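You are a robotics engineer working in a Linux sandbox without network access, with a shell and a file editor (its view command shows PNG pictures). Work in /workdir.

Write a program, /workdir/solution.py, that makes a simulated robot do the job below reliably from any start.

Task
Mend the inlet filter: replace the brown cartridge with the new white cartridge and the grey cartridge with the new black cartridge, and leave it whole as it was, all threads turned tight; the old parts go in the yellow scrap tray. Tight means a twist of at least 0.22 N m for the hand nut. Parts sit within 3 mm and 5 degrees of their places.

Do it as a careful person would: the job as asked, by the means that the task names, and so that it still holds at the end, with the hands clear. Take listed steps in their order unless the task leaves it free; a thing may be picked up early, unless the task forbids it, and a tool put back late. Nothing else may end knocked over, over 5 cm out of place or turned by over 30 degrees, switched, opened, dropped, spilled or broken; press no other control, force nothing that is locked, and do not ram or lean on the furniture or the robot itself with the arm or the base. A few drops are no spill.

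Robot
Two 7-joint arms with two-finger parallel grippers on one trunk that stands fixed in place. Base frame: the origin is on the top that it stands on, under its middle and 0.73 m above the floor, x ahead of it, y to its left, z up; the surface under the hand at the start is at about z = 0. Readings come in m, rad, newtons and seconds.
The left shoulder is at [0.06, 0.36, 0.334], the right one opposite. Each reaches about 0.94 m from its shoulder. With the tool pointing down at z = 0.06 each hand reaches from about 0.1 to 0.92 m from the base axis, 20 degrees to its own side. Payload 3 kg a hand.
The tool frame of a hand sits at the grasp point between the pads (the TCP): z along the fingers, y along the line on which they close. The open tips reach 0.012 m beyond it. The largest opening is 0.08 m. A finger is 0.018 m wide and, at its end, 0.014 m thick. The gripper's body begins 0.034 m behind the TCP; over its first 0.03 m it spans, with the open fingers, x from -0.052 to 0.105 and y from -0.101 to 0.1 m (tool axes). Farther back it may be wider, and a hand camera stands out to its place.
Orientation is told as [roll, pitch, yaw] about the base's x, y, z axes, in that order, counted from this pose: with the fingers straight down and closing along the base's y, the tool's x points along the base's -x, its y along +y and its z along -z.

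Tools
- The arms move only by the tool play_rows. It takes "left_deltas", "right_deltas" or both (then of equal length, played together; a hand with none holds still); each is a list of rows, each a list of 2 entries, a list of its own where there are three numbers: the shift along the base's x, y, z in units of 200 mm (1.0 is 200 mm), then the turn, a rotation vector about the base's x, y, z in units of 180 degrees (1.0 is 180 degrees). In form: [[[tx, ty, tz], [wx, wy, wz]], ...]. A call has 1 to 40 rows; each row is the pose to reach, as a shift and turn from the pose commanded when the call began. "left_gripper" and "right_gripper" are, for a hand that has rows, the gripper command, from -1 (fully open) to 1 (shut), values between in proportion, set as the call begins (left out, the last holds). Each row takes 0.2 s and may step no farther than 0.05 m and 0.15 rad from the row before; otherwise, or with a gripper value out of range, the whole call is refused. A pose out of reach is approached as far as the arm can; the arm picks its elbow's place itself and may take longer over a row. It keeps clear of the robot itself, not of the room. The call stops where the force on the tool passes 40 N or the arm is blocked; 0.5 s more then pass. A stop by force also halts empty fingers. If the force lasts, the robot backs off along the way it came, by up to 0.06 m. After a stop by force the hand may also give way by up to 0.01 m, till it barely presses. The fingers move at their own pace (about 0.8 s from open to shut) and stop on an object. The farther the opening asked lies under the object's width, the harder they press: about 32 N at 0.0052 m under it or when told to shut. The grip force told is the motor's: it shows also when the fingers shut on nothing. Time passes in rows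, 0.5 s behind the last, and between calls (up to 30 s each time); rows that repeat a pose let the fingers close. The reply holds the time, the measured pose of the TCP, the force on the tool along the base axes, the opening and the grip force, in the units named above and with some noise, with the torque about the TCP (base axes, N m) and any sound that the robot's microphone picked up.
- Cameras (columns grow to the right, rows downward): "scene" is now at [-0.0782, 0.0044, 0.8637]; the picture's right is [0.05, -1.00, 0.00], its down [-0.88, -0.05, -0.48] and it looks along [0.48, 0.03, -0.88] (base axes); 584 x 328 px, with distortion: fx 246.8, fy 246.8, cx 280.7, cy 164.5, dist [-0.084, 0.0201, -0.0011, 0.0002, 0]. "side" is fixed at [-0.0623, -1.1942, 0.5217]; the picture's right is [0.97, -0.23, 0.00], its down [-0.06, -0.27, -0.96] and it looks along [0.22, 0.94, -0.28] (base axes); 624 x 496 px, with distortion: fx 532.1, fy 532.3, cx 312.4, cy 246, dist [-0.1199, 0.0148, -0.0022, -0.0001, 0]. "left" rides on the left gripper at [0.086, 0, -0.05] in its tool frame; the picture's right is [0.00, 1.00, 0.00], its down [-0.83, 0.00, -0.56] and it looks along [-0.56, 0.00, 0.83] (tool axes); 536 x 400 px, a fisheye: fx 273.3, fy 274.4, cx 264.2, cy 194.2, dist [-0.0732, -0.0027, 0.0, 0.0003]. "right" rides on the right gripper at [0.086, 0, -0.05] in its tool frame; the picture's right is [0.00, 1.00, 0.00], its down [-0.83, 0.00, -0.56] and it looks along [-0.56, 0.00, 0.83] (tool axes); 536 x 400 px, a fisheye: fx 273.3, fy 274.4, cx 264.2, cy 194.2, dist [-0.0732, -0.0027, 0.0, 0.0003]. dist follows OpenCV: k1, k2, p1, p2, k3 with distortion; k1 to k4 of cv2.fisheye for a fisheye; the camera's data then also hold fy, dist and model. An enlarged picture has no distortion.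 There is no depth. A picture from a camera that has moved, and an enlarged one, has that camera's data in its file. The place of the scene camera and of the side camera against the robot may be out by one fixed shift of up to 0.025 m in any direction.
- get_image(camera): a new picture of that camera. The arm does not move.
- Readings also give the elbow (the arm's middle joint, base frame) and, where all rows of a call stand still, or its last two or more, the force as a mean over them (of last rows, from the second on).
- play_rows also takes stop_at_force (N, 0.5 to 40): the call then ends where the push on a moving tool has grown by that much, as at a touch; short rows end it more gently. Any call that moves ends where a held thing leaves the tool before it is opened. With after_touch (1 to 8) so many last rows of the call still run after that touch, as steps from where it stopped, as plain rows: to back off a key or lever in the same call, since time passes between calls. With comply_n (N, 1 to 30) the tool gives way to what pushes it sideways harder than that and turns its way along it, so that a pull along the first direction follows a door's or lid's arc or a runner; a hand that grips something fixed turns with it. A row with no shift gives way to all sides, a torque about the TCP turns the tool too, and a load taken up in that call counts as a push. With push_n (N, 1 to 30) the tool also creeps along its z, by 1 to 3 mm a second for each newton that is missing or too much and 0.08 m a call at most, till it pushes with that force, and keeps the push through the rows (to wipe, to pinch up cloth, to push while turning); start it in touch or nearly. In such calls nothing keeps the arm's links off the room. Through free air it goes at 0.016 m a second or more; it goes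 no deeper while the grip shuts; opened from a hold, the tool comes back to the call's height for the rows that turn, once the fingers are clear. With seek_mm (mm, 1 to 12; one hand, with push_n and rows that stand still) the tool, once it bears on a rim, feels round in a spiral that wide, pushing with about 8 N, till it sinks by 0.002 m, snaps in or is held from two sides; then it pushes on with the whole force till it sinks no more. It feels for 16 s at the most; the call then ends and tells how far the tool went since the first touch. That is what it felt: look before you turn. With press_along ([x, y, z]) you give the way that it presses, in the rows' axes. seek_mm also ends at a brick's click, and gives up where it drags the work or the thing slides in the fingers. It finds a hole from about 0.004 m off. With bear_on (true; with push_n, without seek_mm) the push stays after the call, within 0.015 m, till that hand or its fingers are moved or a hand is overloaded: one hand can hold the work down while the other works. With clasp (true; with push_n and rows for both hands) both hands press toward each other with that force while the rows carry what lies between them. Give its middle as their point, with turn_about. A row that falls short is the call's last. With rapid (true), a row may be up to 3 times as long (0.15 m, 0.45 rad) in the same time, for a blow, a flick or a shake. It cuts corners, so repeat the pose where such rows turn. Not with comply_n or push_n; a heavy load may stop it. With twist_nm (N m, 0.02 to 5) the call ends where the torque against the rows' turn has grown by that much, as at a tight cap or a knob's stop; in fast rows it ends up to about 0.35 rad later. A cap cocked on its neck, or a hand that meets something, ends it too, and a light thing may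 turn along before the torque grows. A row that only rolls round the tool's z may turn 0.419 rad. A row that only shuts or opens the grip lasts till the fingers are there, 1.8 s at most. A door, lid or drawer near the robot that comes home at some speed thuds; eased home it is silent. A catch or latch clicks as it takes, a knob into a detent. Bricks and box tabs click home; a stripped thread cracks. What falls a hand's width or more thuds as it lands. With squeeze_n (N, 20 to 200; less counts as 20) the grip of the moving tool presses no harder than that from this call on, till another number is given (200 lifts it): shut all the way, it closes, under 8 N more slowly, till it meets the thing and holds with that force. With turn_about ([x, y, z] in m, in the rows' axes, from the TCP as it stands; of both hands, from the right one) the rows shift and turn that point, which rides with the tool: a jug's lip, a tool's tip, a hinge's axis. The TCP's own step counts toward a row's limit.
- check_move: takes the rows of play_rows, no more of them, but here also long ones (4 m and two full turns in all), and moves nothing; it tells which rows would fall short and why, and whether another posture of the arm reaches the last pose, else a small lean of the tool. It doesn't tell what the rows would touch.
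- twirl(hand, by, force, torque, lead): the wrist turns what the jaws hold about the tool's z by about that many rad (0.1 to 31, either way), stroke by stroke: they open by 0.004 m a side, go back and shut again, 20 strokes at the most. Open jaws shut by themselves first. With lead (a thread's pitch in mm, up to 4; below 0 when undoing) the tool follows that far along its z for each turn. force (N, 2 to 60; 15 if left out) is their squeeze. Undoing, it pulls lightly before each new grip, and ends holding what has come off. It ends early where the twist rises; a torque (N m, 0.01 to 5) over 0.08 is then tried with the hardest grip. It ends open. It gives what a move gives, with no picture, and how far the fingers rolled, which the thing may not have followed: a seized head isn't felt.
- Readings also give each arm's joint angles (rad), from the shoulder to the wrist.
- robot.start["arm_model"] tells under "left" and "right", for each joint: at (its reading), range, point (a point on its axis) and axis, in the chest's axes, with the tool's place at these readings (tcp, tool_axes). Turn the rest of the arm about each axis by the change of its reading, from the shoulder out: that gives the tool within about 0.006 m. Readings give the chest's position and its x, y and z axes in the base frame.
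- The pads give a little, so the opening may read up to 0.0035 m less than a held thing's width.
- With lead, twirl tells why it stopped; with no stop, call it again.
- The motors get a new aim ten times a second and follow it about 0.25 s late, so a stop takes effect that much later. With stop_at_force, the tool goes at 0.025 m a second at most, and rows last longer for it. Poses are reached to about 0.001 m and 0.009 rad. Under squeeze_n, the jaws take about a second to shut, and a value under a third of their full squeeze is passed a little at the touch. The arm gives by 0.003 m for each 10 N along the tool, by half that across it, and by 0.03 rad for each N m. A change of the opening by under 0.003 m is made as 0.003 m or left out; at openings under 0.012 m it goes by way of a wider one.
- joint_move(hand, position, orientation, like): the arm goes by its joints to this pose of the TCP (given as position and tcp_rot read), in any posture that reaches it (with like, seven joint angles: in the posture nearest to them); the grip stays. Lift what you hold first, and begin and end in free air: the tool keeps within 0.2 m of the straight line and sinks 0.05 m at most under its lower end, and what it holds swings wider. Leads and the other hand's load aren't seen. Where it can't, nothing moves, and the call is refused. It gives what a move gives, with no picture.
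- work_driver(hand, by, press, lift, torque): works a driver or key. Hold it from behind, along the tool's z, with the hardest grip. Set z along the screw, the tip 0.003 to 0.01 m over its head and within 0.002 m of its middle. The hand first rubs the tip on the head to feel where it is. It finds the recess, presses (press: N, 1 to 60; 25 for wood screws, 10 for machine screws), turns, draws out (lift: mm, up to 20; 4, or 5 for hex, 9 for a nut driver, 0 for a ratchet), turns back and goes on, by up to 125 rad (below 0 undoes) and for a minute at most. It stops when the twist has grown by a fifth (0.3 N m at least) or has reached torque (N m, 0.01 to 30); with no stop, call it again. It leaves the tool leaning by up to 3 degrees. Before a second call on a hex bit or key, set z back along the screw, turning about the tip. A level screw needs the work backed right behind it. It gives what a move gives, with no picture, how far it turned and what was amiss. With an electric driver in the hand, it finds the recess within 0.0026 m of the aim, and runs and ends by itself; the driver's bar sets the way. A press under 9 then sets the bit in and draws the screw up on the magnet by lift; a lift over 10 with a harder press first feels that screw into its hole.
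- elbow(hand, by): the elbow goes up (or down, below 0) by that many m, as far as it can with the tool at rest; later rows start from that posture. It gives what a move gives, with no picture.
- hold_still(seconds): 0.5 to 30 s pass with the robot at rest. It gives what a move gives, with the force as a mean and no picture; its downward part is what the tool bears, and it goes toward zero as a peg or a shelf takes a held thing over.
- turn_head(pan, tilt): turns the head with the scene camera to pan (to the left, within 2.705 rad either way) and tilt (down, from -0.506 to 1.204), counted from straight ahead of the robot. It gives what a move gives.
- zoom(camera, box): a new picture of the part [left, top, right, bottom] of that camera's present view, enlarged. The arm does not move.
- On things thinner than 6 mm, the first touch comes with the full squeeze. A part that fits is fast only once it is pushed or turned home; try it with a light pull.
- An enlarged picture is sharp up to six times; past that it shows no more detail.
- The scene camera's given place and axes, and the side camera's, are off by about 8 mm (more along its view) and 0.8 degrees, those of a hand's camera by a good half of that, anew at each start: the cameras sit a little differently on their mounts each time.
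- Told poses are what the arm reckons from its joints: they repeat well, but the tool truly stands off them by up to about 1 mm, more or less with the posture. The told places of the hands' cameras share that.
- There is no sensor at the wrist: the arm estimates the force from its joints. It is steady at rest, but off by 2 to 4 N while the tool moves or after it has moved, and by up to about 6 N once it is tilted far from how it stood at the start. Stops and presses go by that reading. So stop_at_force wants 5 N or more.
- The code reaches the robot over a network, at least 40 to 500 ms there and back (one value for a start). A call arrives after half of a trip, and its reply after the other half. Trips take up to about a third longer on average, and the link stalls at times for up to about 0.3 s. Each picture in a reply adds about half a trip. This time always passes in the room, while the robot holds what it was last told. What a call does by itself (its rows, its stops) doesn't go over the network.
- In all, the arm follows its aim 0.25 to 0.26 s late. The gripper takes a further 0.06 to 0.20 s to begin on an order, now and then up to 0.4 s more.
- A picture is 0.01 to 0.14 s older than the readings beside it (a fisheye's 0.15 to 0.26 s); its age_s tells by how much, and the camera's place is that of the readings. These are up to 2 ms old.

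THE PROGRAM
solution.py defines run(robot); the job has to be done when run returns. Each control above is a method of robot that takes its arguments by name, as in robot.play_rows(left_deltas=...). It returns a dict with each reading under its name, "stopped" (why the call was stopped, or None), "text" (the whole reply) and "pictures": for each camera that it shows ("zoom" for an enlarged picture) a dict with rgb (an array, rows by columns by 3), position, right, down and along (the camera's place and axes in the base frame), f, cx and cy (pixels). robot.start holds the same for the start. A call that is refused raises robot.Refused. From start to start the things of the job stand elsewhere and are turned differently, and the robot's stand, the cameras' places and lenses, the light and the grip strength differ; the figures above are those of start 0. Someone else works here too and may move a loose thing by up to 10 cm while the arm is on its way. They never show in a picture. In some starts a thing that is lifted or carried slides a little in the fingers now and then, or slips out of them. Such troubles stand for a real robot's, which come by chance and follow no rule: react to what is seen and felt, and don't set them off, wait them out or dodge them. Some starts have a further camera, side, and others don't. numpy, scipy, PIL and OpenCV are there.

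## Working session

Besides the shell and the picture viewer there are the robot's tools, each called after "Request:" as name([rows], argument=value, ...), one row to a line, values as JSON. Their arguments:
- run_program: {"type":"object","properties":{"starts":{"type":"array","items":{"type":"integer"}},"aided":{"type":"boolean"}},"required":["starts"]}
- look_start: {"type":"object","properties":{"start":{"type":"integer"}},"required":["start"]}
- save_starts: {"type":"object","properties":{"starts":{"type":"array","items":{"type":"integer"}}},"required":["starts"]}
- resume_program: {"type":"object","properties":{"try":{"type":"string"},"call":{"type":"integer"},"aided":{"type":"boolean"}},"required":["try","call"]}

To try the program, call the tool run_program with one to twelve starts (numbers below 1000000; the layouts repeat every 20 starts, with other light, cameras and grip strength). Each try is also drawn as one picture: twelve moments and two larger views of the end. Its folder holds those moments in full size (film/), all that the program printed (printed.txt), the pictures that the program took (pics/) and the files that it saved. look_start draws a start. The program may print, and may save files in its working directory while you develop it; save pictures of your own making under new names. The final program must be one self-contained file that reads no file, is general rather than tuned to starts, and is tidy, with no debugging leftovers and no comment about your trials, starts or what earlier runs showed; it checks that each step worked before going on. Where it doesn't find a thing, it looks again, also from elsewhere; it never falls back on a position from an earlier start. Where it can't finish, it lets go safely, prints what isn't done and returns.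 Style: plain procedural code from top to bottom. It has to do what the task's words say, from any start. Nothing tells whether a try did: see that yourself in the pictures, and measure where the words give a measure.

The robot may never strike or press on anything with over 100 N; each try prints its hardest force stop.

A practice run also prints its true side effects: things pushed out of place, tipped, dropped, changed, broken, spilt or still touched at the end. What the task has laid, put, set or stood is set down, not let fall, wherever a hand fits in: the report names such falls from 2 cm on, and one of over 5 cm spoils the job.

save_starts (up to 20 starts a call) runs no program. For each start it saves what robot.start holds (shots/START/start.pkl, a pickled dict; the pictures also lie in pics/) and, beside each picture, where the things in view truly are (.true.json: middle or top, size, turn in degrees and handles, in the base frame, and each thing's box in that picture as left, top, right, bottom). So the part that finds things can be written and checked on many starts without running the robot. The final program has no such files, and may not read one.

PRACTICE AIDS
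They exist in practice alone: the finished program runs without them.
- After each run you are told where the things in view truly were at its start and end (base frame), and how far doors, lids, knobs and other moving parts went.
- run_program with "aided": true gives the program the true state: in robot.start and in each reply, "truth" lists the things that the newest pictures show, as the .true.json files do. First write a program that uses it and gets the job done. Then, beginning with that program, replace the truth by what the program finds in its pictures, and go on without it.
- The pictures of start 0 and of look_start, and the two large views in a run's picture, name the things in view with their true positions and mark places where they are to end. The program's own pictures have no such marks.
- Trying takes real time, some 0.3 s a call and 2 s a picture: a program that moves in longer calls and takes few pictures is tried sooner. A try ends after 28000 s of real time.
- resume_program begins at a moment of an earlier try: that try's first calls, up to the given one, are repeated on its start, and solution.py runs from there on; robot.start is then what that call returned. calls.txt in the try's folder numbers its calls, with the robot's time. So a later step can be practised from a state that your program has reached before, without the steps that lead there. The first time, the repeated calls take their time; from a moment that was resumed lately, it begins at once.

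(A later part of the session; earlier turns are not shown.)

```bash
cd /workdir && wc -l core.py && sed -n 1,420p core.py
```

```text
1454 core.py
"""Mend the inlet filter with the left arm.

The parts are threaded on a tall rod, so they are gripped with the tool leaning: the hand then
passes beside the rod and its camera looks straight down on the part. Only the nut is worked
with the tool upright. A hand pose is (point, heading, lean): the heading is the way the camera
side faces and the fingers lean, in degrees from the base's x. Lengths are in metres.
"""
from types import SimpleNamespace

import cv2
import numpy as np
from scipy.ndimage import gaussian_filter1d
from scipy.optimize import least_squares, minimize
from scipy.spatial.transform import Rotation

UP = np.array([0.0, 0.0, 1.0])
TOOL_AT_REST = np.diag([-1.0, 1.0, -1.0])
SHOULDER = np.array([0.06, 0.36])
CAMERA_IN_TOOL = np.array([0.086, 0.0, -0.05])
ROBOT_POSTS = [(0.06, 0.36, 0.09, 0.6), (0.06, -0.36, 0.09, 0.6), (0.0, 0.0, 0.055, 0.9)]

BOARD_TOP = 0.012
ROD_TOP, ROD_SHOULDER = 0.156, 0.141
TRAY_SIZE, TRAY_FLOOR, TRAY_RIM = np.array([0.16, 0.10]), 0.016, 0.034
PITCH_MM, LEAST_RUN_DOWN = 1.5, 32.0
RUN_DOWN_TORQUE, TIGHT_TORQUE = 0.3, 0.45
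LEAN = 50
LOOSE_PARTS_REACH = 0.115
QUARTER_TURN = {-30: 52, 52: -30}

# Radius, height, height of the top face in the whole filter, depth of the grip under that face,
# and the ranges of brightness, red/green and blue/green (logarithms, against the board's grey).
NUT, LID, SLEEVE = "hand nut", "filter lid", "clear sleeve"
ORANGE, STRAINER = "orange cartridge", "strainer disc"
GREY, BROWN, BLACK, WHITE = "grey cartridge", "brown cartridge", "black cartridge", "white cartridge"
PARTS = {name: SimpleNamespace(radius=radius, height=height, seat=seat, depth=depth, colour=np.array(colour))
         for name, radius, height, seat, depth, colour in [
    (NUT, 0.0165, 0.022, 0.164, 0.006, [(-2.0, 0.7), (0.55, 3.0), (-0.45, 0.3)]),
    (LID, 0.0275, 0.018, 0.142, -0.0025, [(-1.8, 0.55), (-1.5, -0.08), (0.16, 1.5)]),
    (SLEEVE, 0.0275, 0.090, 0.130, 0.005, [(-0.6, 0.8), (-0.15, 0.3), (-0.45, 0.15)]),
    (ORANGE, 0.0225, 0.020, 0.123, 0.003, [(-1.5, 0.7), (0.12, 1.5), (-3.0, -0.37)]),
    (STRAINER, 0.0225, 0.013, 0.103, -0.0025, [(-1.6, 0.7), (-3.0, -0.14), (-0.4, 0.15)]),
    (GREY, 0.0225, 0.022, 0.090, 0.003, [(-0.35, 0.7), (-0.14, 0.14), (-0.3, 0.12)]),
    (BROWN, 0.0225, 0.022, 0.068, 0.001, [(-1.5, 0.45), (0.25, 0.9), (-0.95, -0.22)]),
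    (BLACK, 0.0225, 0.022, 0.090, 0.003, [(-2.5, -0.08), (-0.12, 0.17), (-0.26, 0.12)]),
    (WHITE, 0.0225, 0.022, 0.068, 0.001, [(0.3, 2.0), (-0.14, 0.17), (-0.36, 0.1)])]}
TRAY_COLOUR = np.array([(-1.5, 0.8), (-0.05, 0.36), (-4.0, -0.65)])
PAPER_COLOUR = np.array([(0.12, 2.0), (-0.12, 0.13), (-0.2, 0.1)])
BOARD_COLOUR = np.array([(-0.6, 0.3), (-0.09, 0.09), (-0.12, 0.12)])


class Slipped(Exception):
    """The step went wrong in a way that a fresh look and another try can mend."""


class Stuck(Exception):
    """The job cannot be finished."""


# ---------------------------------------------------------------- geometry

def direction(degrees):
    return np.array([np.cos(np.radians(degrees)), np.sin(np.radians(degrees)), 0.0])


def at_height(point, z):
    return np.array([point[0], point[1], z])


def tool_axes(heading, lean):
    return Rotation.from_euler("yz", [lean, heading - 180], degrees=True).as_matrix() @ TOOL_AT_REST


def circle(centre, radius, count=24):
    return np.array([centre + radius * direction(a) for a in np.arange(count) * 360 / count])


def rectangle(centre, angle, size):
    along, across = direction(angle) * size[0] / 2, direction(angle + 90) * size[1] / 2
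    return np.array([centre + along + across, centre - along + across, centre - along - across, centre + along - across])


def rims(name, centre, axis=UP):
    """Points round both ends of a part."""
    part = PARTS[name]
    ring = circle(np.zeros(3), part.radius, 12)[:, :2] @ np.linalg.svd(axis[None])[2][1:]
    return np.vstack([centre + ring + end * part.height / 2 * axis for end in (1, -1)])


def half_height(name, axis):
    """How far a part reaches under its middle."""
    return PARTS[name].height / 2 * abs(axis[2]) + PARTS[name].radius * np.linalg.norm(axis[:2])


def on_its_side(axis):
    return abs(axis[2]) < 0.5


def heading_of(vector):
    return np.degrees(np.arctan2(vector[1], vector[0]))


def outline(corners, gap=0.012):
    """Points along the edges of a closed polygon."""
    corners = np.array(corners, float)
    return np.vstack([np.linspace(a, b, int(np.linalg.norm(b - a) / gap) + 1, endpoint=False)
                      for a, b in zip(corners, np.roll(corners, -1, axis=0))])


def slab(x, y, z):
    return outline([(x[0], y[0], z), (x[1], y[0], z), (x[1], y[1], z), (x[0], y[1], z)])


def finger_points(opening, side):
    inner, outer = side * opening / 2, side * (opening / 2 + 0.014)
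    return np.vstack([slab((-0.009, 0.009), (inner, outer), 0.011), slab((-0.009, 0.009), (inner, outer), -0.009),
                      slab((-0.011, 0.011), (outer, outer + side * 0.013), -0.025),
                      slab((-0.011, 0.011), (outer, outer + side * 0.013), -0.036)])


PALM = np.vstack([slab((-0.022, 0.022), (-0.102, 0.102), -0.036), slab((-0.03, 0.03), (-0.104, 0.104), -0.06),
                  slab((-0.032, 0.032), (-0.11, 0.11), -0.1)])
HAND_BODY = np.vstack(
    [PALM] + [slab((-0.052, -0.03), (-0.04, 0.04), z) for z in (-0.047, -0.06, -0.073, -0.087)]
    + [outline([(0.106, y, -0.07), (0.091, y, -0.049), (0.072, y, -0.062), (0.032, y, -0.085)]) for y in (-0.013, 0, 0.013)]
    + [circle(z * UP, 0.05, 16) for z in np.arange(-0.11, -0.3, -0.02)])


def hand_points(pose, opening):
    local = np.vstack([HAND_BODY, finger_points(opening, 1), finger_points(opening, -1)])
    return pose[0] + local @ tool_axes(pose[1], pose[2]).T


def bearing(point):
    """The heading from a point to the arm's shoulder."""
    return heading_of(SHOULDER - point[:2]) % 360


def within_reach(pose):
    point, heading, lean = pose
    wrist = np.linalg.norm((point - 0.21 * tool_axes(heading, lean)[:, 2])[:2] - SHOULDER)
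    return 0.33 - 0.03 * (lean < 0) < wrist < 0.76 and -121 < heading - bearing(point) < (111 if lean > 20 else 81)


# ---------------------------------------------------------------- what is in the hand's way

def within(patch, size, point):
    """Whether a point is over the board or the tray, taken to have this size."""
    along, across = ((point - patch.centre) @ direction(patch.angle + turn) for turn in (0, 90))
    return abs(along) < size[0] / 2 and abs(across) < size[1] / 2


def in_tray(job, point):
    return job.tray is not None and within(job.tray, TRAY_SIZE - 0.02, point)


def floor_at(job, point):
    if in_tray(job, point):
        return TRAY_FLOOR
    return BOARD_TOP if within(job.board, job.board.size, point) else 0.0


def obstacles(job, without=()):
    """Everything on the bench as upright posts: x, y, radius, top."""
    posts = ROBOT_POSTS + job.felt
    if job.rod is not None:
        x, y = job.rod[:2]
        posts += [(x, y, 0.014, ROD_TOP), (x, y, 0.031, 0.046), (x, y, 0.075, 0.021)]
        posts += [(*(job.rod + s * 0.04 * direction(job.board.angle + 90))[:2], 0.016, 0.038) for s in (-1, 1)]
        posts += [(x, y, PARTS[name].radius, PARTS[name].seat) for name in job.stack if name not in without]
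    if job.tray is not None:
        rim = outline(rectangle(job.tray.centre, job.tray.angle, TRAY_SIZE - 0.004), 0.008)
        posts += [(p[0], p[1], 0.003, TRAY_RIM) for p in rim]
    posts += [(*top[:2], PARTS[name].radius, top[2]) for name, top in job.loose.items() if name not in without]
    return np.array(posts)


def gaps_to_posts(points, posts):
    aside = np.hypot(points[..., :1] - posts[:, 0], points[..., 1:2] - posts[:, 1]) - posts[:, 2]
    above = points[..., 2:] - posts[:, 3]
    return np.where((aside > 0) & (above > 0), np.hypot(aside, above), np.maximum(aside, above)).min(-1)


def gap_to_posts(points, posts):
    return gaps_to_posts(points, posts).min()


def gap_to_leaflet(job, points):
    """The leaflet leans back from a line behind the board."""
    if job.board is None:
        return np.ones(len(points))
    ahead = (points - job.board.centre) @ direction(job.board.angle)
    aside = (points - job.board.centre) @ direction(job.board.angle + 90)
    foot, right, left = job.leaflet
    return np.max([0.9 * (foot + 0.47 * points[..., 2] - ahead), right - aside, aside - left, points[..., 2] - 0.275], axis=0)


def clearance(job, points, posts):
    return min(gap_to_posts(points, posts), gap_to_leaflet(job, points).min())


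def column_points(pose, opening):
    """The hand at a pose and on its way straight down to it."""
    points = hand_points(pose, opening)
    return np.vstack([points, points + 0.02 * UP])


def past_the_ends(job, points):
    """Whether the hand would reach low over the bench beside the board, where other things lie."""
    aside = np.abs((points - job.board.centre) @ direction(job.board.angle + 90))
    return bool(np.any((aside > job.board.size[1] / 2 + 0.015) & (points[:, 2] < 0.085)))


def ranked_poses(job, point, leans, opening, posts, enough=0.016, headings=range(-20, 300, 10)):
    """Poses at a point that leave the hand room, as (merit, pose), the best first."""
    found = []
    for lean in leans:
        for heading in headings:
            pose = (point, heading, lean)
            if not within_reach(pose) or any(np.linalg.norm((point - failed[0])[:2]) < 0.03 and abs(heading - failed[1]) < 25
                                             for failed in job.blocked):
                continue
            points = column_points(pose, opening)
            gap = clearance(job, points, posts)
            if gap > 0.004 and points[:, 2].min() > floor_at(job, point):
                near_robot = max(0.0, 0.05 - gap_to_posts(points, np.array(ROBOT_POSTS)))
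                merit = min(gap, enough) - 0.008 * past_the_ends(job, points) - 0.5 * near_robot
                found.append((merit - 2e-5 * abs(heading - bearing(point)) - 1e-4 * abs(lean - leans[0]), pose))
    return sorted(found, key=lambda entry: -entry[0])


# ---------------------------------------------------------------- moving

def measured(job, hand="left"):
    axes = Rotation.from_euler("xyz", job.now[hand + "_tcp_rot"]).as_matrix() @ TOOL_AT_REST
    return np.array(job.now[hand + "_position"]), axes


def rows_from(start, targets):
    return [[((point - start[0]) / 0.2).tolist(), (Rotation.from_matrix(axes @ start[1].T).as_rotvec() / np.pi).tolist()]
            for point, axes in targets]


def between(start, end, shares):
    return [tuple(a + (b - a) * share for a, b in zip(start, end)) for share in shares]


def eased(start, end):
    """Poses from start to end that begin and end gently."""
    turn = np.radians(abs(end[1] - start[1]) + abs(end[2] - start[2]))
    count = int(1.6 * max(np.linalg.norm(end[0] - start[0]) / 0.04, turn / 0.13)) + 2
    return between(start, end, (1 - np.cos(np.pi * np.arange(1, count + 1) / count)) / 2)


def take_reading(job, reply):
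    job.now = reply
    job.aim = measured(job)
    job.pose = (job.aim[0], job.pose[1], job.pose[2])


def play(job, poses, **options):
    """Take the left hand through the poses. Gives the reason if it was stopped on the way."""
    for first in range(0, len(poses), 40):
        part = poses[first:first + 40]
        targets = [(pose[0], tool_axes(pose[1], pose[2])) for pose in part]
        job.now = job.robot.play_rows(left_deltas=rows_from(job.aim, targets), **options)
        point, axes = measured(job)
        if job.now["stopped"] or "push_n" in options or np.linalg.norm(point - targets[-1][0]) > 0.004:
            misses = [np.linalg.norm(p - point) + 0.1 * np.linalg.norm(a - axes) for p, a in targets]
            job.pose = part[int(np.argmin(misses))]
            take_reading(job, job.now)
            if job.held and ("left the tool" in job.now["text"] or not still_held(job)):
                raise Slipped("it left the fingers")
            return job.now["stopped"] or (None if "push_n" in options else "the arm fell short")
        # The pose that the arm was told is followed here and kept true to the readings.
        drift = Rotation.from_matrix(axes @ targets[-1][1].T).as_rotvec()
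        job.aim = (targets[-1][0] + 0.15 * (point - targets[-1][0]), Rotation.from_rotvec(0.15 * drift).as_matrix() @ targets[-1][1])
        job.pose = part[-1]
    if job.held and not still_held(job):
        raise Slipped("it left the fingers")
    return None


def move(job, *goals):
    poses, start = [], job.pose
    for goal in goals:
        poses += eased(start, goal)
        start = goal
    stopped = play(job, poses + poses[-1:])
    if stopped:
        job.blocked.append(goals[-1])
        raise Slipped(stopped)


def shifted(pose, shift):
    return (pose[0] + shift, pose[1], pose[2])


def raised_to(pose, z):
    return (at_height(pose[0], z), pose[1], pose[2])


def feel_to(job, z, force=8.0):
    """Move straight up or down to a height, slowly at the end, and give the way left if it meets something.

    The force reading is rough, so a touch counts when it stops the hand twice at one height.
    """
    goal, left = raised_to(job.pose, z), np.inf
    for _ in range(8):
        length = max(abs(z - job.pose[0][2]), 1e-4)
        slow = min(length, 0.006)
        way = np.r_[np.linspace(0, length - slow, int((length - slow) / 0.005) + 2)[1:], np.linspace(length - slow, length, 5)[1:]]
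        if not play(job, between(job.pose, goal, way / length), stop_at_force=force):
            return 0.0
        before, left = left, abs(job.pose[0][2] - z)
        if left < 0.002 or before - left < 0.0015:
            break
    return left


def held_place(job, pose):
    """The middle and the axis of the held part with the hand at a pose."""
    axes = tool_axes(pose[1], pose[2])
    return pose[0] + axes @ job.load[0], axes @ job.load[1]


def held_points(job, pose):
    return rims(job.held, *held_place(job, pose))


def carried_points(job, pose):
    points = hand_points(pose, job.opening)
    return points if job.held is None else np.vstack([points, held_points(job, pose)])


def route(job, goal):
    """The corners of a way to the goal: up, across as low as is safe, and down. A load is also kept low by slanting."""
    posts = obstacles(job)[len(ROBOT_POSTS):]

    def room(pose):
        return clearance(job, carried_points(job, pose), posts) if len(posts) else 1.0

    def clear(start, end, needed):
        return all(room(pose) > needed for pose in between(start, end, np.linspace(0, 1, 2 * len(eased(start, end)))))

    slants = [(0.6, 1), (0.3, 1)] if goal[0][2] > job.pose[0][2] else [(0, 0.4), (0, 0.7)]
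    for z in max(job.pose[0][2], goal[0][2]) + np.arange(0, 0.35, 0.015):
        start, end = raised_to(job.pose, z), raised_to(goal, z)
        if clear(start, end, min(0.012, max(0.004, min(room(start), room(end)) - 0.002))):
            break
    for shares in slants if job.held else []:
        first, last = between(start, end, shares)
        if (clear(job.pose, first, 0.014) if shares[0] else clear(last, goal, 0.014)):
            return [first, last, goal]
    return [start, end, goal]


def reachable(job, goals):
    poses, start = [], job.pose
    for goal in goals:
        poses += between(start, goal, np.arange(1, 7) / 6)
        start = goal
    targets = [(pose[0], tool_axes(pose[1], pose[2])) for pose in poses]
    return "fall short" not in job.robot.check_move(left_deltas=rows_from(job.aim, targets))["text"]


def travel(job, goal):
    """Go to a pose. The way down among the loose parts is felt, as one may have been moved since the last look."""
    among = max(0.0, LOOSE_PARTS_REACH - hand_points(goal, job.opening)[:, 2].min())
    above = raised_to(goal, min(goal[0][2] + among, route(job, goal)[1][0][2]))
    legs, last = [], job.pose
    for leg in route(job, above):
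        if leg is above or np.linalg.norm(leg[0] - last[0]) > 0.002 or leg[1:] != last[1:]:
            legs.append(leg)
            last = leg
    if job.held: print('   carry', [int(p[0][2] * 1000) for p in [job.pose] + legs], [round(p[1]) for p in [job.pose] + legs])
    move(job, *legs)
    if above[0][2] > goal[0][2] + 0.001 and feel_to(job, goal[0][2], 10) > 0.004:
        job.blocked.append(goal)
        raise Slipped("the hand met something on its way down")


def first_reachable(job, ranked, hover):
    """The best of the ranked poses that the arm can get to by way of a point above it, with any that are to follow."""
    for _, pose, *following in ranked[:10]:
        if reachable(job, route(job, shifted(pose, hover * UP)) + [pose] + following):
            return pose
    return None


def unwind(job):
    """The elbow strays as the hand turns to and fro; from high up, bring the arm back to its first posture."""
    posture = job.robot.start["left_joint angles"]
    play(job, eased(job.pose, raised_to(job.pose, 0.42)))
    if job.pose[0][2] > 0.28:
        job.pose = (np.array([0.38, 0.1, 0.45]), 180, 0)
        take_reading(job, job.robot.joint_move(hand="left", position=job.pose[0].tolist(), orientation=[0, 0, 0], like=posture))
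        print("   unwound", job.now["left_position"], job.now["left_tcp_rot"], job.now["left_joint angles"])


def has_strayed(job):
    return np.abs(np.subtract(job.now["left_joint angles"], job.robot.start["left_joint angles"])[[0, 2]]).max() > 1.5


def set_opening(job, opening):
    job.opening = opening
    job.now = job.robot.play_rows(left_deltas=[[[0, 0, 0], [0, 0, 0]]] * 2, left_gripper=float(1 - opening / 0.04))


def still_held(job):
    return job.now["left_grip_width"] > job.opening - 0.006


def note_held(job, name, centre, axis=UP):
    axes, offset = tool_axes(job.pose[1], job.pose[2]), centre - measured(job)[0]
    job.held, job.load, job.grip_lean = name, (offset @ axes, axis @ axes), job.pose[2]
    job.depth = offset[2] + PARTS[name].height / 2


def grip(job, name, centre, axis=UP):
```

```bash
cd /workdir && sed -n 420,800p core.py
```

```text
def grip(job, name, centre, axis=UP):
    job.now = job.robot.play_rows(left_deltas=[[[0, 0, 0], [0, 0, 0]]] * 4, left_gripper=1.0, squeeze_n=35)
    job.opening = job.now["left_grip_width"]
    by_its_ends = on_its_side(axis) and abs(job.opening - PARTS[name].height) < 0.004
    if not by_its_ends and abs(job.opening - 2 * PARTS[name].radius) > 0.004:
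        raise Slipped("the fingers did not close on it")
    if on_its_side(axis):
        square = direction(job.pose[1] + 90 * by_its_ends)
        axis = square if square @ axis > 0 else -square
    note_held(job, name, centre, axis)
    print("   grip", name, job.now["time"], job.now["left_position"], job.opening, job.now["left_grip_force"])


def release(job, room=0.016):
    job.held = None
    set_opening(job, min(0.08, job.opening + room))


# ---------------------------------------------------------------- seeing

def mounted(picture, mount):
    """A picture with the camera's place corrected by the shift and turn of its mount."""
    axes = np.array([picture["right"], picture["down"], picture["along"]], float).T
    return dict(picture, at=np.array(picture["position"], float) + axes @ mount[:3],
                axes=axes @ Rotation.from_rotvec(mount[3:]).as_matrix())


def to_pixels(view, points):
    local = (points - view["at"]) @ view["axes"]
    off = np.hypot(local[..., 0], local[..., 1]) + 1e-12
    angle = np.arctan2(off, local[..., 2])
    scale = angle * (1 + sum(k * angle ** (2 * i + 2) for i, k in enumerate(view["dist"]))) / off
    return np.stack([view["cx"] + view["f"] * scale * local[..., 0], view["cy"] + view["fy"] * scale * local[..., 1]], -1)


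def sample(view, points, layer="rgb"):
    pixels = to_pixels(view, points).astype(np.float32)
    return cv2.remap(view[layer].astype(np.float32), pixels[..., 0], pixels[..., 1], cv2.INTER_LINEAR)


def paint(mask, view, points, value):
    hull = cv2.convexHull(np.round(to_pixels(view, points) * 16).astype(np.int32))
    cv2.fillConvexPoly(mask, hull, value, shift=4)


def look(job):
    """A picture from the left hand, with a mask of what the hand itself leaves free."""
    view = mounted(job.robot.get_image(camera="left")["pictures"]["left"], job.mount)
    rows, columns = np.indices(view["rgb"].shape[:2])
    free = (np.hypot(columns - view["cx"], rows - view["cy"]) < 0.93 * view["f"]).astype(np.uint8)
    point, axes = measured(job)
    for side in (1, -1):
        paint(free, view, point + finger_points(job.now["left_grip_width"], side) @ axes.T, 0)
    for y in np.arange(-0.11, 0.11, 0.02):
        paint(free, view, point + slab((-0.03, 0.024), (y, y + 0.02), -0.036) @ axes.T, 0)
        paint(free, view, point + outline([(0.024, y, -0.036), (0.024, y + 0.02, -0.036), (0.03, y + 0.02, -0.09), (0.03, y, -0.09)]) @ axes.T, 0)
    if job.held:
        paint(free, view, held_points(job, job.pose), 0)
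    view["free"] = cv2.erode(free, np.ones((7, 7), np.uint8))
    if job.board is not None:
        board = job.board
        edge = outline(rectangle(np.zeros(3), board.angle, board.size), 0.01)
        spots = np.array([board.centre + edge * share for share in (0.9, 0.72, 0.54, 0.36)])
        seen = sample(view, spots)[sample(view, spots, "free") > 0.99]
        if len(seen) > 20:
            job.grey = np.median(seen, axis=0)
    view["grey"] = job.grey
    return view


def tints(view, colours):
    """Brightness, red/green and blue/green against the board's grey, as logarithms."""
    logs = np.log((colours + 4) / (view["grey"] + 4))
    return np.stack([logs.mean(-1), logs[..., 0] - logs[..., 1], logs[..., 2] - logs[..., 1]], -1)


def matches(view, colours, ranges):
    values = tints(view, colours)
    return np.all((values > ranges[:, 0]) & (values < ranges[:, 1]), axis=-1)


def grid(centre, half_x, half_y, cell):
    x, y = np.meshgrid(np.arange(-half_x, half_x, cell), np.arange(-half_y, half_y, cell), indexing="ij")
    return centre + np.stack([x, y, 0 * x], -1)


def blobs(mask):
    """The connected patches of a mask, the largest first."""
    count, labels, stats, _ = cv2.connectedComponentsWithStats(cv2.morphologyEx(mask.astype(np.uint8), cv2.MORPH_OPEN, np.ones((3, 3))))
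    return [labels == 1 + k for k in np.argsort(-stats[1:count, cv2.CC_STAT_AREA])[:8]]


def box_round(points):
    """Middle, angle of the short side and (short, long) size of the smallest box round level points."""
    (x, y), (a, b), angle = cv2.minAreaRect((points[:, :2] * 1000).astype(np.float32))
    angle += 0 if a < b else 90
    return np.array([x / 1000, y / 1000, points[0, 2]]), (angle + 90) % 180 - 90, np.array(sorted([a, b])) / 1000


def fit_rim(view, centre, radius, reach=0.005, grow=0.0015):
    """Fit a level circle to the edges near the given one: centre, radius, share that fits, edge points."""
    centre = np.array(centre, float)
    spokes = circle(np.zeros(3), 1.0, 120)
    terms, each = np.c_[spokes[:, :2], np.ones(120)], np.arange(120)
    pixel = np.linalg.norm(centre - view["at"]) / view["f"]
    step = pixel / 3
    for reach, grow in ((reach, grow), (2 * pixel, min(grow, pixel))):
        half = int((1.5 * reach + grow) / step) + 12
        strip = sample(view, centre + (radius + step * np.arange(-half, half + 1))[None, :, None] * spokes[:, None, :])
        edge = np.linalg.norm(gaussian_filter1d(np.log(strip + 30), 2.0, axis=1, order=1), axis=2)
        shifts, growths = (np.linspace(-span, span, 2 * int(span / pixel + 1.5) + 1) for span in (reach, grow))
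        tries = np.stack(np.meshgrid(shifts, shifts, growths), -1).reshape(-1, 3)
        index = np.round(tries @ terms.T / step).astype(int) + half
        best = np.argmax(np.sqrt(edge)[each, index].sum(1))
        window = index[best][:, None] + np.arange(-5, 6)
        peak = window[each, np.take_along_axis(edge, window, 1).argmax(1)]
        low, mid, high = (edge[each, peak + k] for k in (-1, 0, 1))
        found = (peak - half + np.clip(0.5 * (high - low) / np.maximum(2 * mid - low - high, 1e-6), -1, 1)) * step
        change = tries[best]
        for _ in range(8):
            weight = 1 / np.sqrt(1 + ((found - terms @ change) / (0.4 * pixel)) ** 2)
            change = np.linalg.lstsq(terms * weight[:, None], found * weight, rcond=None)[0]
        good = np.abs(found - terms @ change) < 0.7 * pixel
        points = centre + (radius + found)[:, None] * spokes
        centre[:2] += change[:2]
        radius += change[2]
    return centre, radius, good.mean(), points[good]


def coloured_band(name):
    """Between which shares of its radius a part's face has its colour: the strainer is mesh inside a ring."""
    return (0.89, 0.97) if name == STRAINER else (0.47, 0.83)


def colour_share(view, name, top):
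    """How much of the part's top face, taken to be at this place, has the part's colour."""
    rings = np.array([circle(top, PARTS[name].radius * share) for share in np.linspace(*coloured_band(name), 3)])
    return matches(view, sample(view, rings), PARTS[name].colour).mean()


def edge_directions(colours, free, blur):
    """How the edges of a picture run: the doubled angle of their normals as complex numbers, of size up to 1."""
    smooth = cv2.GaussianBlur(np.log(colours + 10), (0, 0), blur)
    slope = np.gradient(smooth, axis=0) + 1j * np.gradient(smooth, axis=1)
    power = (np.abs(slope) ** 2).sum(-1)
    usual = np.median(power[free]) if free.any() else 0.0
    return (slope ** 2).sum(-1) / (power + 4 * usual + 1e-9) * free


def mean_over(values, kernel, weights=1.0):
    return cv2.filter2D(values.astype(np.float32), -1, (kernel * weights / kernel.sum()).astype(np.float32), borderType=cv2.BORDER_CONSTANT)


def spot_upright(view, name, near, half_x, half_y, allowed=None):
    """Search a level patch for the part's round top face. Gives its place and a score from 0 to 1."""
    part, cell = PARTS[name], 0.001
    points = grid(near, half_x + 0.03, half_y + 0.03, cell)
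    blur = max(1.0, 0.8 * (view["at"][2] - near[2]) / view["f"] / cell)
    x, y = np.mgrid[-30:31, -30:31] * cell
    distance, doubled = np.hypot(x, y), 2 * np.arctan2(y, x)

    def roundness(radius, drop=0.0):
        lines = edge_directions(sample(view, points - drop * UP), sample(view, points - drop * UP, "free") > 0.99, blur)
        ring = np.exp(-((distance - radius) / cell) ** 2)
        return np.maximum(0, mean_over(lines.real, ring, np.cos(doubled)) + mean_over(lines.imag, ring, np.sin(doubled)))

    if name == SLEEVE:
        foot = np.maximum(roundness(*clearest_circle(name)), roundness(part.radius, part.height))
        score = np.sqrt(roundness(part.radius) * foot)
    else:
        score = roundness(part.radius) if name == NUT else 0.7 * roundness(part.radius) + 0.3 * roundness(0.0065)
    face = (distance > coloured_band(name)[0] * part.radius) & (distance < coloured_band(name)[1] * part.radius)
    plane = points - clearest_circle(name)[1] * UP
    score *= mean_over(matches(view, sample(view, plane), part.colour) & (sample(view, plane, "free") > 0.99), face)
    score *= (np.abs(points[..., 0] - near[0]) < half_x) & (np.abs(points[..., 1] - near[1]) < half_y)
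    if allowed is not None:
        score *= allowed(points)
    best = np.unravel_index(np.argmax(score), score.shape)
    return points[best], score[best]


def outline_match(view, name, centres, angle):
    """How well the picture's edges follow the outline of a part that lies at these places, along an angle."""
    part, axis = PARTS[name], direction(angle)
    across = np.cross(axis, view["at"] - centres)[:, None]
    across /= np.linalg.norm(across, axis=-1, keepdims=True)
    facing, turns = np.cross(across, axis), np.linspace(0.25, np.pi - 0.25, 7)[:, None]
    arc = part.radius * (np.cos(turns) * across + np.sin(turns) * facing)
    along = np.linspace(-0.4, 0.4, 7)[:, None] * part.height * axis
    edges = [edge for end in (1, -1) for edge in (arc + end * part.height / 2 * axis, along + end * part.radius * across)]
    pixels = to_pixels(view, centres[:, None, None] + np.stack(edges, 1))
    step = np.gradient(pixels[..., 1] + 1j * pixels[..., 0], axis=-1)
    where = np.clip(np.round(pixels).astype(int), 0, np.array(view["free"].shape[::-1]) - 1)
    match = -(view["edges"][where[..., 1], where[..., 0]] * np.conj(step / np.abs(step)) ** 2).real.mean(-1)
    return np.sqrt(np.maximum(match, 0)).mean(-1) ** 2


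def spot_lying(view, name, near, half_x, half_y, allowed):
    """Search a level patch for the part on its side. Gives its middle, the angle of its axis and a score."""
    part, distance = PARTS[name], view["at"][2] - near[2]
    view = dict(view, edges=edge_directions(view["rgb"].astype(np.float32), view["free"] > 0, 1.2))
    cell = 1.5 * distance / view["f"]
    points = grid(near, half_x, half_y, cell)
    colours = cv2.blur(sample(view, points), (3, 3))
    if name == SLEEVE:
        # Its clear wall makes what lies under it paler or bluer, and has faint edges.
        coloured, gain = tints(view, colours) @ [1.0, -1.5, 1.5] > 0.18, 1.3
    else:
        coloured, gain = matches(view, colours, part.colour + [(-0.5, 0), (-0.03, 0.03), (-0.03, 0.03)]), 1.0
    share = cv2.blur((coloured & (sample(view, points, "free") > 0.99)).astype(np.float32), (int(0.012 / cell) | 1,) * 2)
    likely = (share > 0.5) & allowed(points)
    if not likely.any():
        return near, 0.0, 0.0
    centres, angles = points[likely], np.arange(0, 180, 10)
    scores = np.array([outline_match(view, name, centres, angle) for angle in angles]) * share[likely]
    turn, place = np.unravel_index(np.argmax(scores), scores.shape)
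    centres, angles = grid(centres[place], 1.5 * cell, 1.5 * cell, cell / 3).reshape(-1, 3), angles[turn] + np.arange(-8, 9, 2)
    scores = np.array([outline_match(view, name, centres, angle) for angle in angles]) * share[likely][place]
    turn, place = np.unravel_index(np.argmax(scores), scores.shape)
    return centres[place], angles[turn], gain * scores[turn, place]


def red_patch(view, near, half):
    """The middle of the nut's outline at about the height of near, or None."""
    points = grid(near, half, half, 0.0005 if half < 0.1 else 0.001)
    red = matches(view, sample(view, points), PARTS[NUT].colour) & (sample(view, points, "free") > 0.99)
    for patch in blobs(red):
        centre, _, size = box_round(points[patch])
        if 0.028 < size[0] and size[1] < 0.052:
            return points[patch].mean(0)
    return None


def clearest_circle(name):
    """Radius, and depth under the top face, of the edge that shows best from above."""
    part = PARTS[name]
    return (part.radius - 0.003, part.height) if name == SLEEVE else (part.radius, 0.0)


def rim_near(view, name, top):
    """The middle of a part's upper face from its outline close to a place; None if that does not fit."""
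    radius, drop = clearest_circle(name)
    centre, found, share, _ = fit_rim(view, top - drop * UP, radius, 0.002)
    return centre + drop * UP if share > 0.5 and abs(found - radius) < (0.003 if name == SLEEVE else 0.002) else None


def shows_at(view, name, top):
    if name == SLEEVE:
        return spot_upright(view, name, top, 0.004, 0.004)[1] > 0.2
    return colour_share(view, name, top) > 0.6 or rim_near(view, name, top) is not None


def measure_top(view, name, near):
    """The middle of a part's upper face, seen from about straight above; None if it is not there."""
    top, score = spot_upright(view, name, near, 0.012, 0.012)
    if score < (0.5 if name == NUT else 0.3):
        return None
    if name != NUT:
        return rim_near(view, name, top)
    top = red_patch(view, top - 0.002 * UP, 0.03)
    return None if top is None else at_height(top, near[2])


def shows_its_hole(view, top):
    """The nut is closed on top, so a dark middle means that it is upside down."""
    middle, face = (np.median(sample(view, circle(top, radius)[None])[..., 0]) for radius in (0.0025, 0.011))
    return middle < 0.5 * face


def camera_over(point, z, heading, lean=LEAN):
    """The pose, at a height, that has the camera straight above a point."""
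    return (at_height(point - tool_axes(heading, lean) @ CAMERA_IN_TOOL, z), heading, lean)


def find_board(view):
    """The grey board under the filter: middle, angle and size."""
    points = grid(np.array([0.33, 0.0, BOARD_TOP]), 0.35, 0.6, 0.002)
    colours = cv2.GaussianBlur(sample(view, points), (0, 0), 1.0)
    patches = blobs(matches(view, colours, BOARD_COLOUR) & (sample(view, points, "free") > 0.99))
    if not patches:
        return None
    centre, angle, size = box_round(points[patches[0]])
    return SimpleNamespace(centre=centre, angle=angle, size=size) if 0.2 < size[0] < 0.4 and size[1] > 0.5 else None


def find_leaflet(view, board):
    """How far behind the board's middle the leaflet's foot is, and its right and left ends."""
    ahead, aside = np.arange(board.size[0] / 2 + 0.01, board.size[0] / 2 + 0.11, 0.002), np.arange(-0.45, 0.45, 0.005)
    points = (at_height(board.centre, 0.003) + ahead[:, None, None] * direction(board.angle)
              + aside[None, :, None] * direction(board.angle + 90))
    paper = matches(view, sample(view, points), PAPER_COLOUR) & (sample(view, points, "free") > 0.99)
    wide = paper.sum(1) > 20
    if not wide.any():
        return board.size[0] / 2 + 0.01, -0.45, 0.45
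    first = np.argmax(wide)
    ends = aside[paper[first + 8:first + 25].sum(0) > 4] if paper[first + 8:first + 25].any() else aside
    middle = (ends.min() + ends.max()) / 2
    half = max(0.22, 0.43 - np.ptp(ends) / 2, np.ptp(ends) / 2)
    return ahead[first] - 0.004, middle - half, middle + half


def find_tray(view, near, half, parts_in_it=0):
    """Fit the tray's outline to the yellow in the picture; None if it does not fit."""
    free = view["free"] > 0
    yellow = matches(view, cv2.GaussianBlur(view["rgb"].astype(np.float32), (0, 0), 0.8), TRAY_COLOUR) & free
    points = grid(at_height(near, TRAY_RIM), half, half, 0.002)
    worth = np.where(yellow, 1.0, -0.7) * free

    def covered(guess):
        mask = np.zeros(free.shape, np.uint8)
        centre = at_height(guess, TRAY_RIM)
        paint(mask, view, np.vstack([outline(rectangle(centre, guess[2] * 500, TRAY_SIZE)),
                                     outline(rectangle(at_height(centre, BOARD_TOP), guess[2] * 500, TRAY_SIZE - 0.006))]), 1)
        return mask > 0

    best = None
    patches = cv2.dilate((sample(dict(view, yellow=yellow), points, "yellow") > 0.5).astype(np.uint8), np.ones((3, 3)))
    for patch in blobs(patches)[:3]:
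        centre, angle, _ = box_round(points[patch])
        for turn in (90, 0):
            guess = np.r_[centre[:2], (angle + turn) / 500]
            fit = minimize(lambda guess: -worth[covered(guess)].sum(), guess, method="Nelder-Mead",
                           options={"initial_simplex": guess + np.vstack([np.zeros(3), 0.012 * np.eye(3)]), "xatol": 3e-4, "fatol": 5})
            inside = covered(fit.x)
            around = (cv2.dilate(inside.astype(np.uint8), np.ones((15, 15))) > 0) & ~inside & free
            merit = yellow[inside].sum() / max(free[inside].sum(), 1) - 2 * yellow[around].sum() / max(around.sum(), 1)
            if free[inside].sum() > 0.25 * inside.sum() and merit > 0.72 - 0.13 * parts_in_it and (best is None or merit > best[0]):
                best = (merit, SimpleNamespace(centre=at_height(fit.x, TRAY_FLOOR), angle=fit.x[2] * 500))


# ---------------------------------------------------------------- finding things

SURVEY_POINTS = [(0.36, 0.05), (0.36, 0.2), (0.36, -0.12), (0.28, 0.0), (0.44, 0.05)]


def survey(job, number=0):
    """A picture of the whole board from high up."""
    x, y = SURVEY_POINTS[number % len(SURVEY_POINTS)]
    if has_strayed(job):
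        unwind(job)
    travel(job, (np.array([x, y, 0.36]), 180 if y < 0.1 else 160, 28))
    set_opening(job, 0.08)
    return look(job)


def open_ground(job, name, points, ruled_out):
    """Where a loose part can lie: clear of the leaflet, the robot, the filter and the other parts."""
    ground = gap_to_leaflet(job, points * [1, 1, 0]) > 0.008
    others = [(*top[:2], PARTS[other].radius) for other, top in job.loose.items() if other != name]
    robot = [(x, y, radius + 0.04) for x, y, radius, _ in ROBOT_POSTS]
    for x, y, radius in robot + [(*job.rod[:2], 0.031)] + others + [(*place[:2], 0.01) for place in ruled_out]:
        ground &= np.hypot(points[..., 0] - x, points[..., 1] - y) > radius + 0.008
    return ground


def without_known_things(job, view, name):
    """The picture with the filter and the other parts masked out."""
    free = view["free"].copy()
    top = max([0.046] + [PARTS[other].seat for other in job.stack])
    paint(free, view, np.vstack([circle(at_height(job.rod, z), 0.031) for z in (BOARD_TOP, top)]), 0)
    for other, place in job.loose.items():
        if other != name:
            paint(free, view, rims(other, place - PARTS[other].height / 2 * UP), 0)
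    return dict(view, free=cv2.erode(free, np.ones((3, 3), np.uint8)))


def note_loose(job, name, centre, axis):
    """Note a loose part by its highest point and, unless it stands upright, by the way that its top end points."""
    if on_its_side(axis):
        axis = direction(heading_of(axis))
        job.fallen[name] = axis
    else:
        axis = UP
        job.fallen.pop(name, None)
    job.loose[name] = at_height(centre, floor_at(job, centre) + 2 * half_height(name, axis))


def forget_loose(job, name):
    job.loose.pop(name, None)
    job.fallen.pop(name, None)
```

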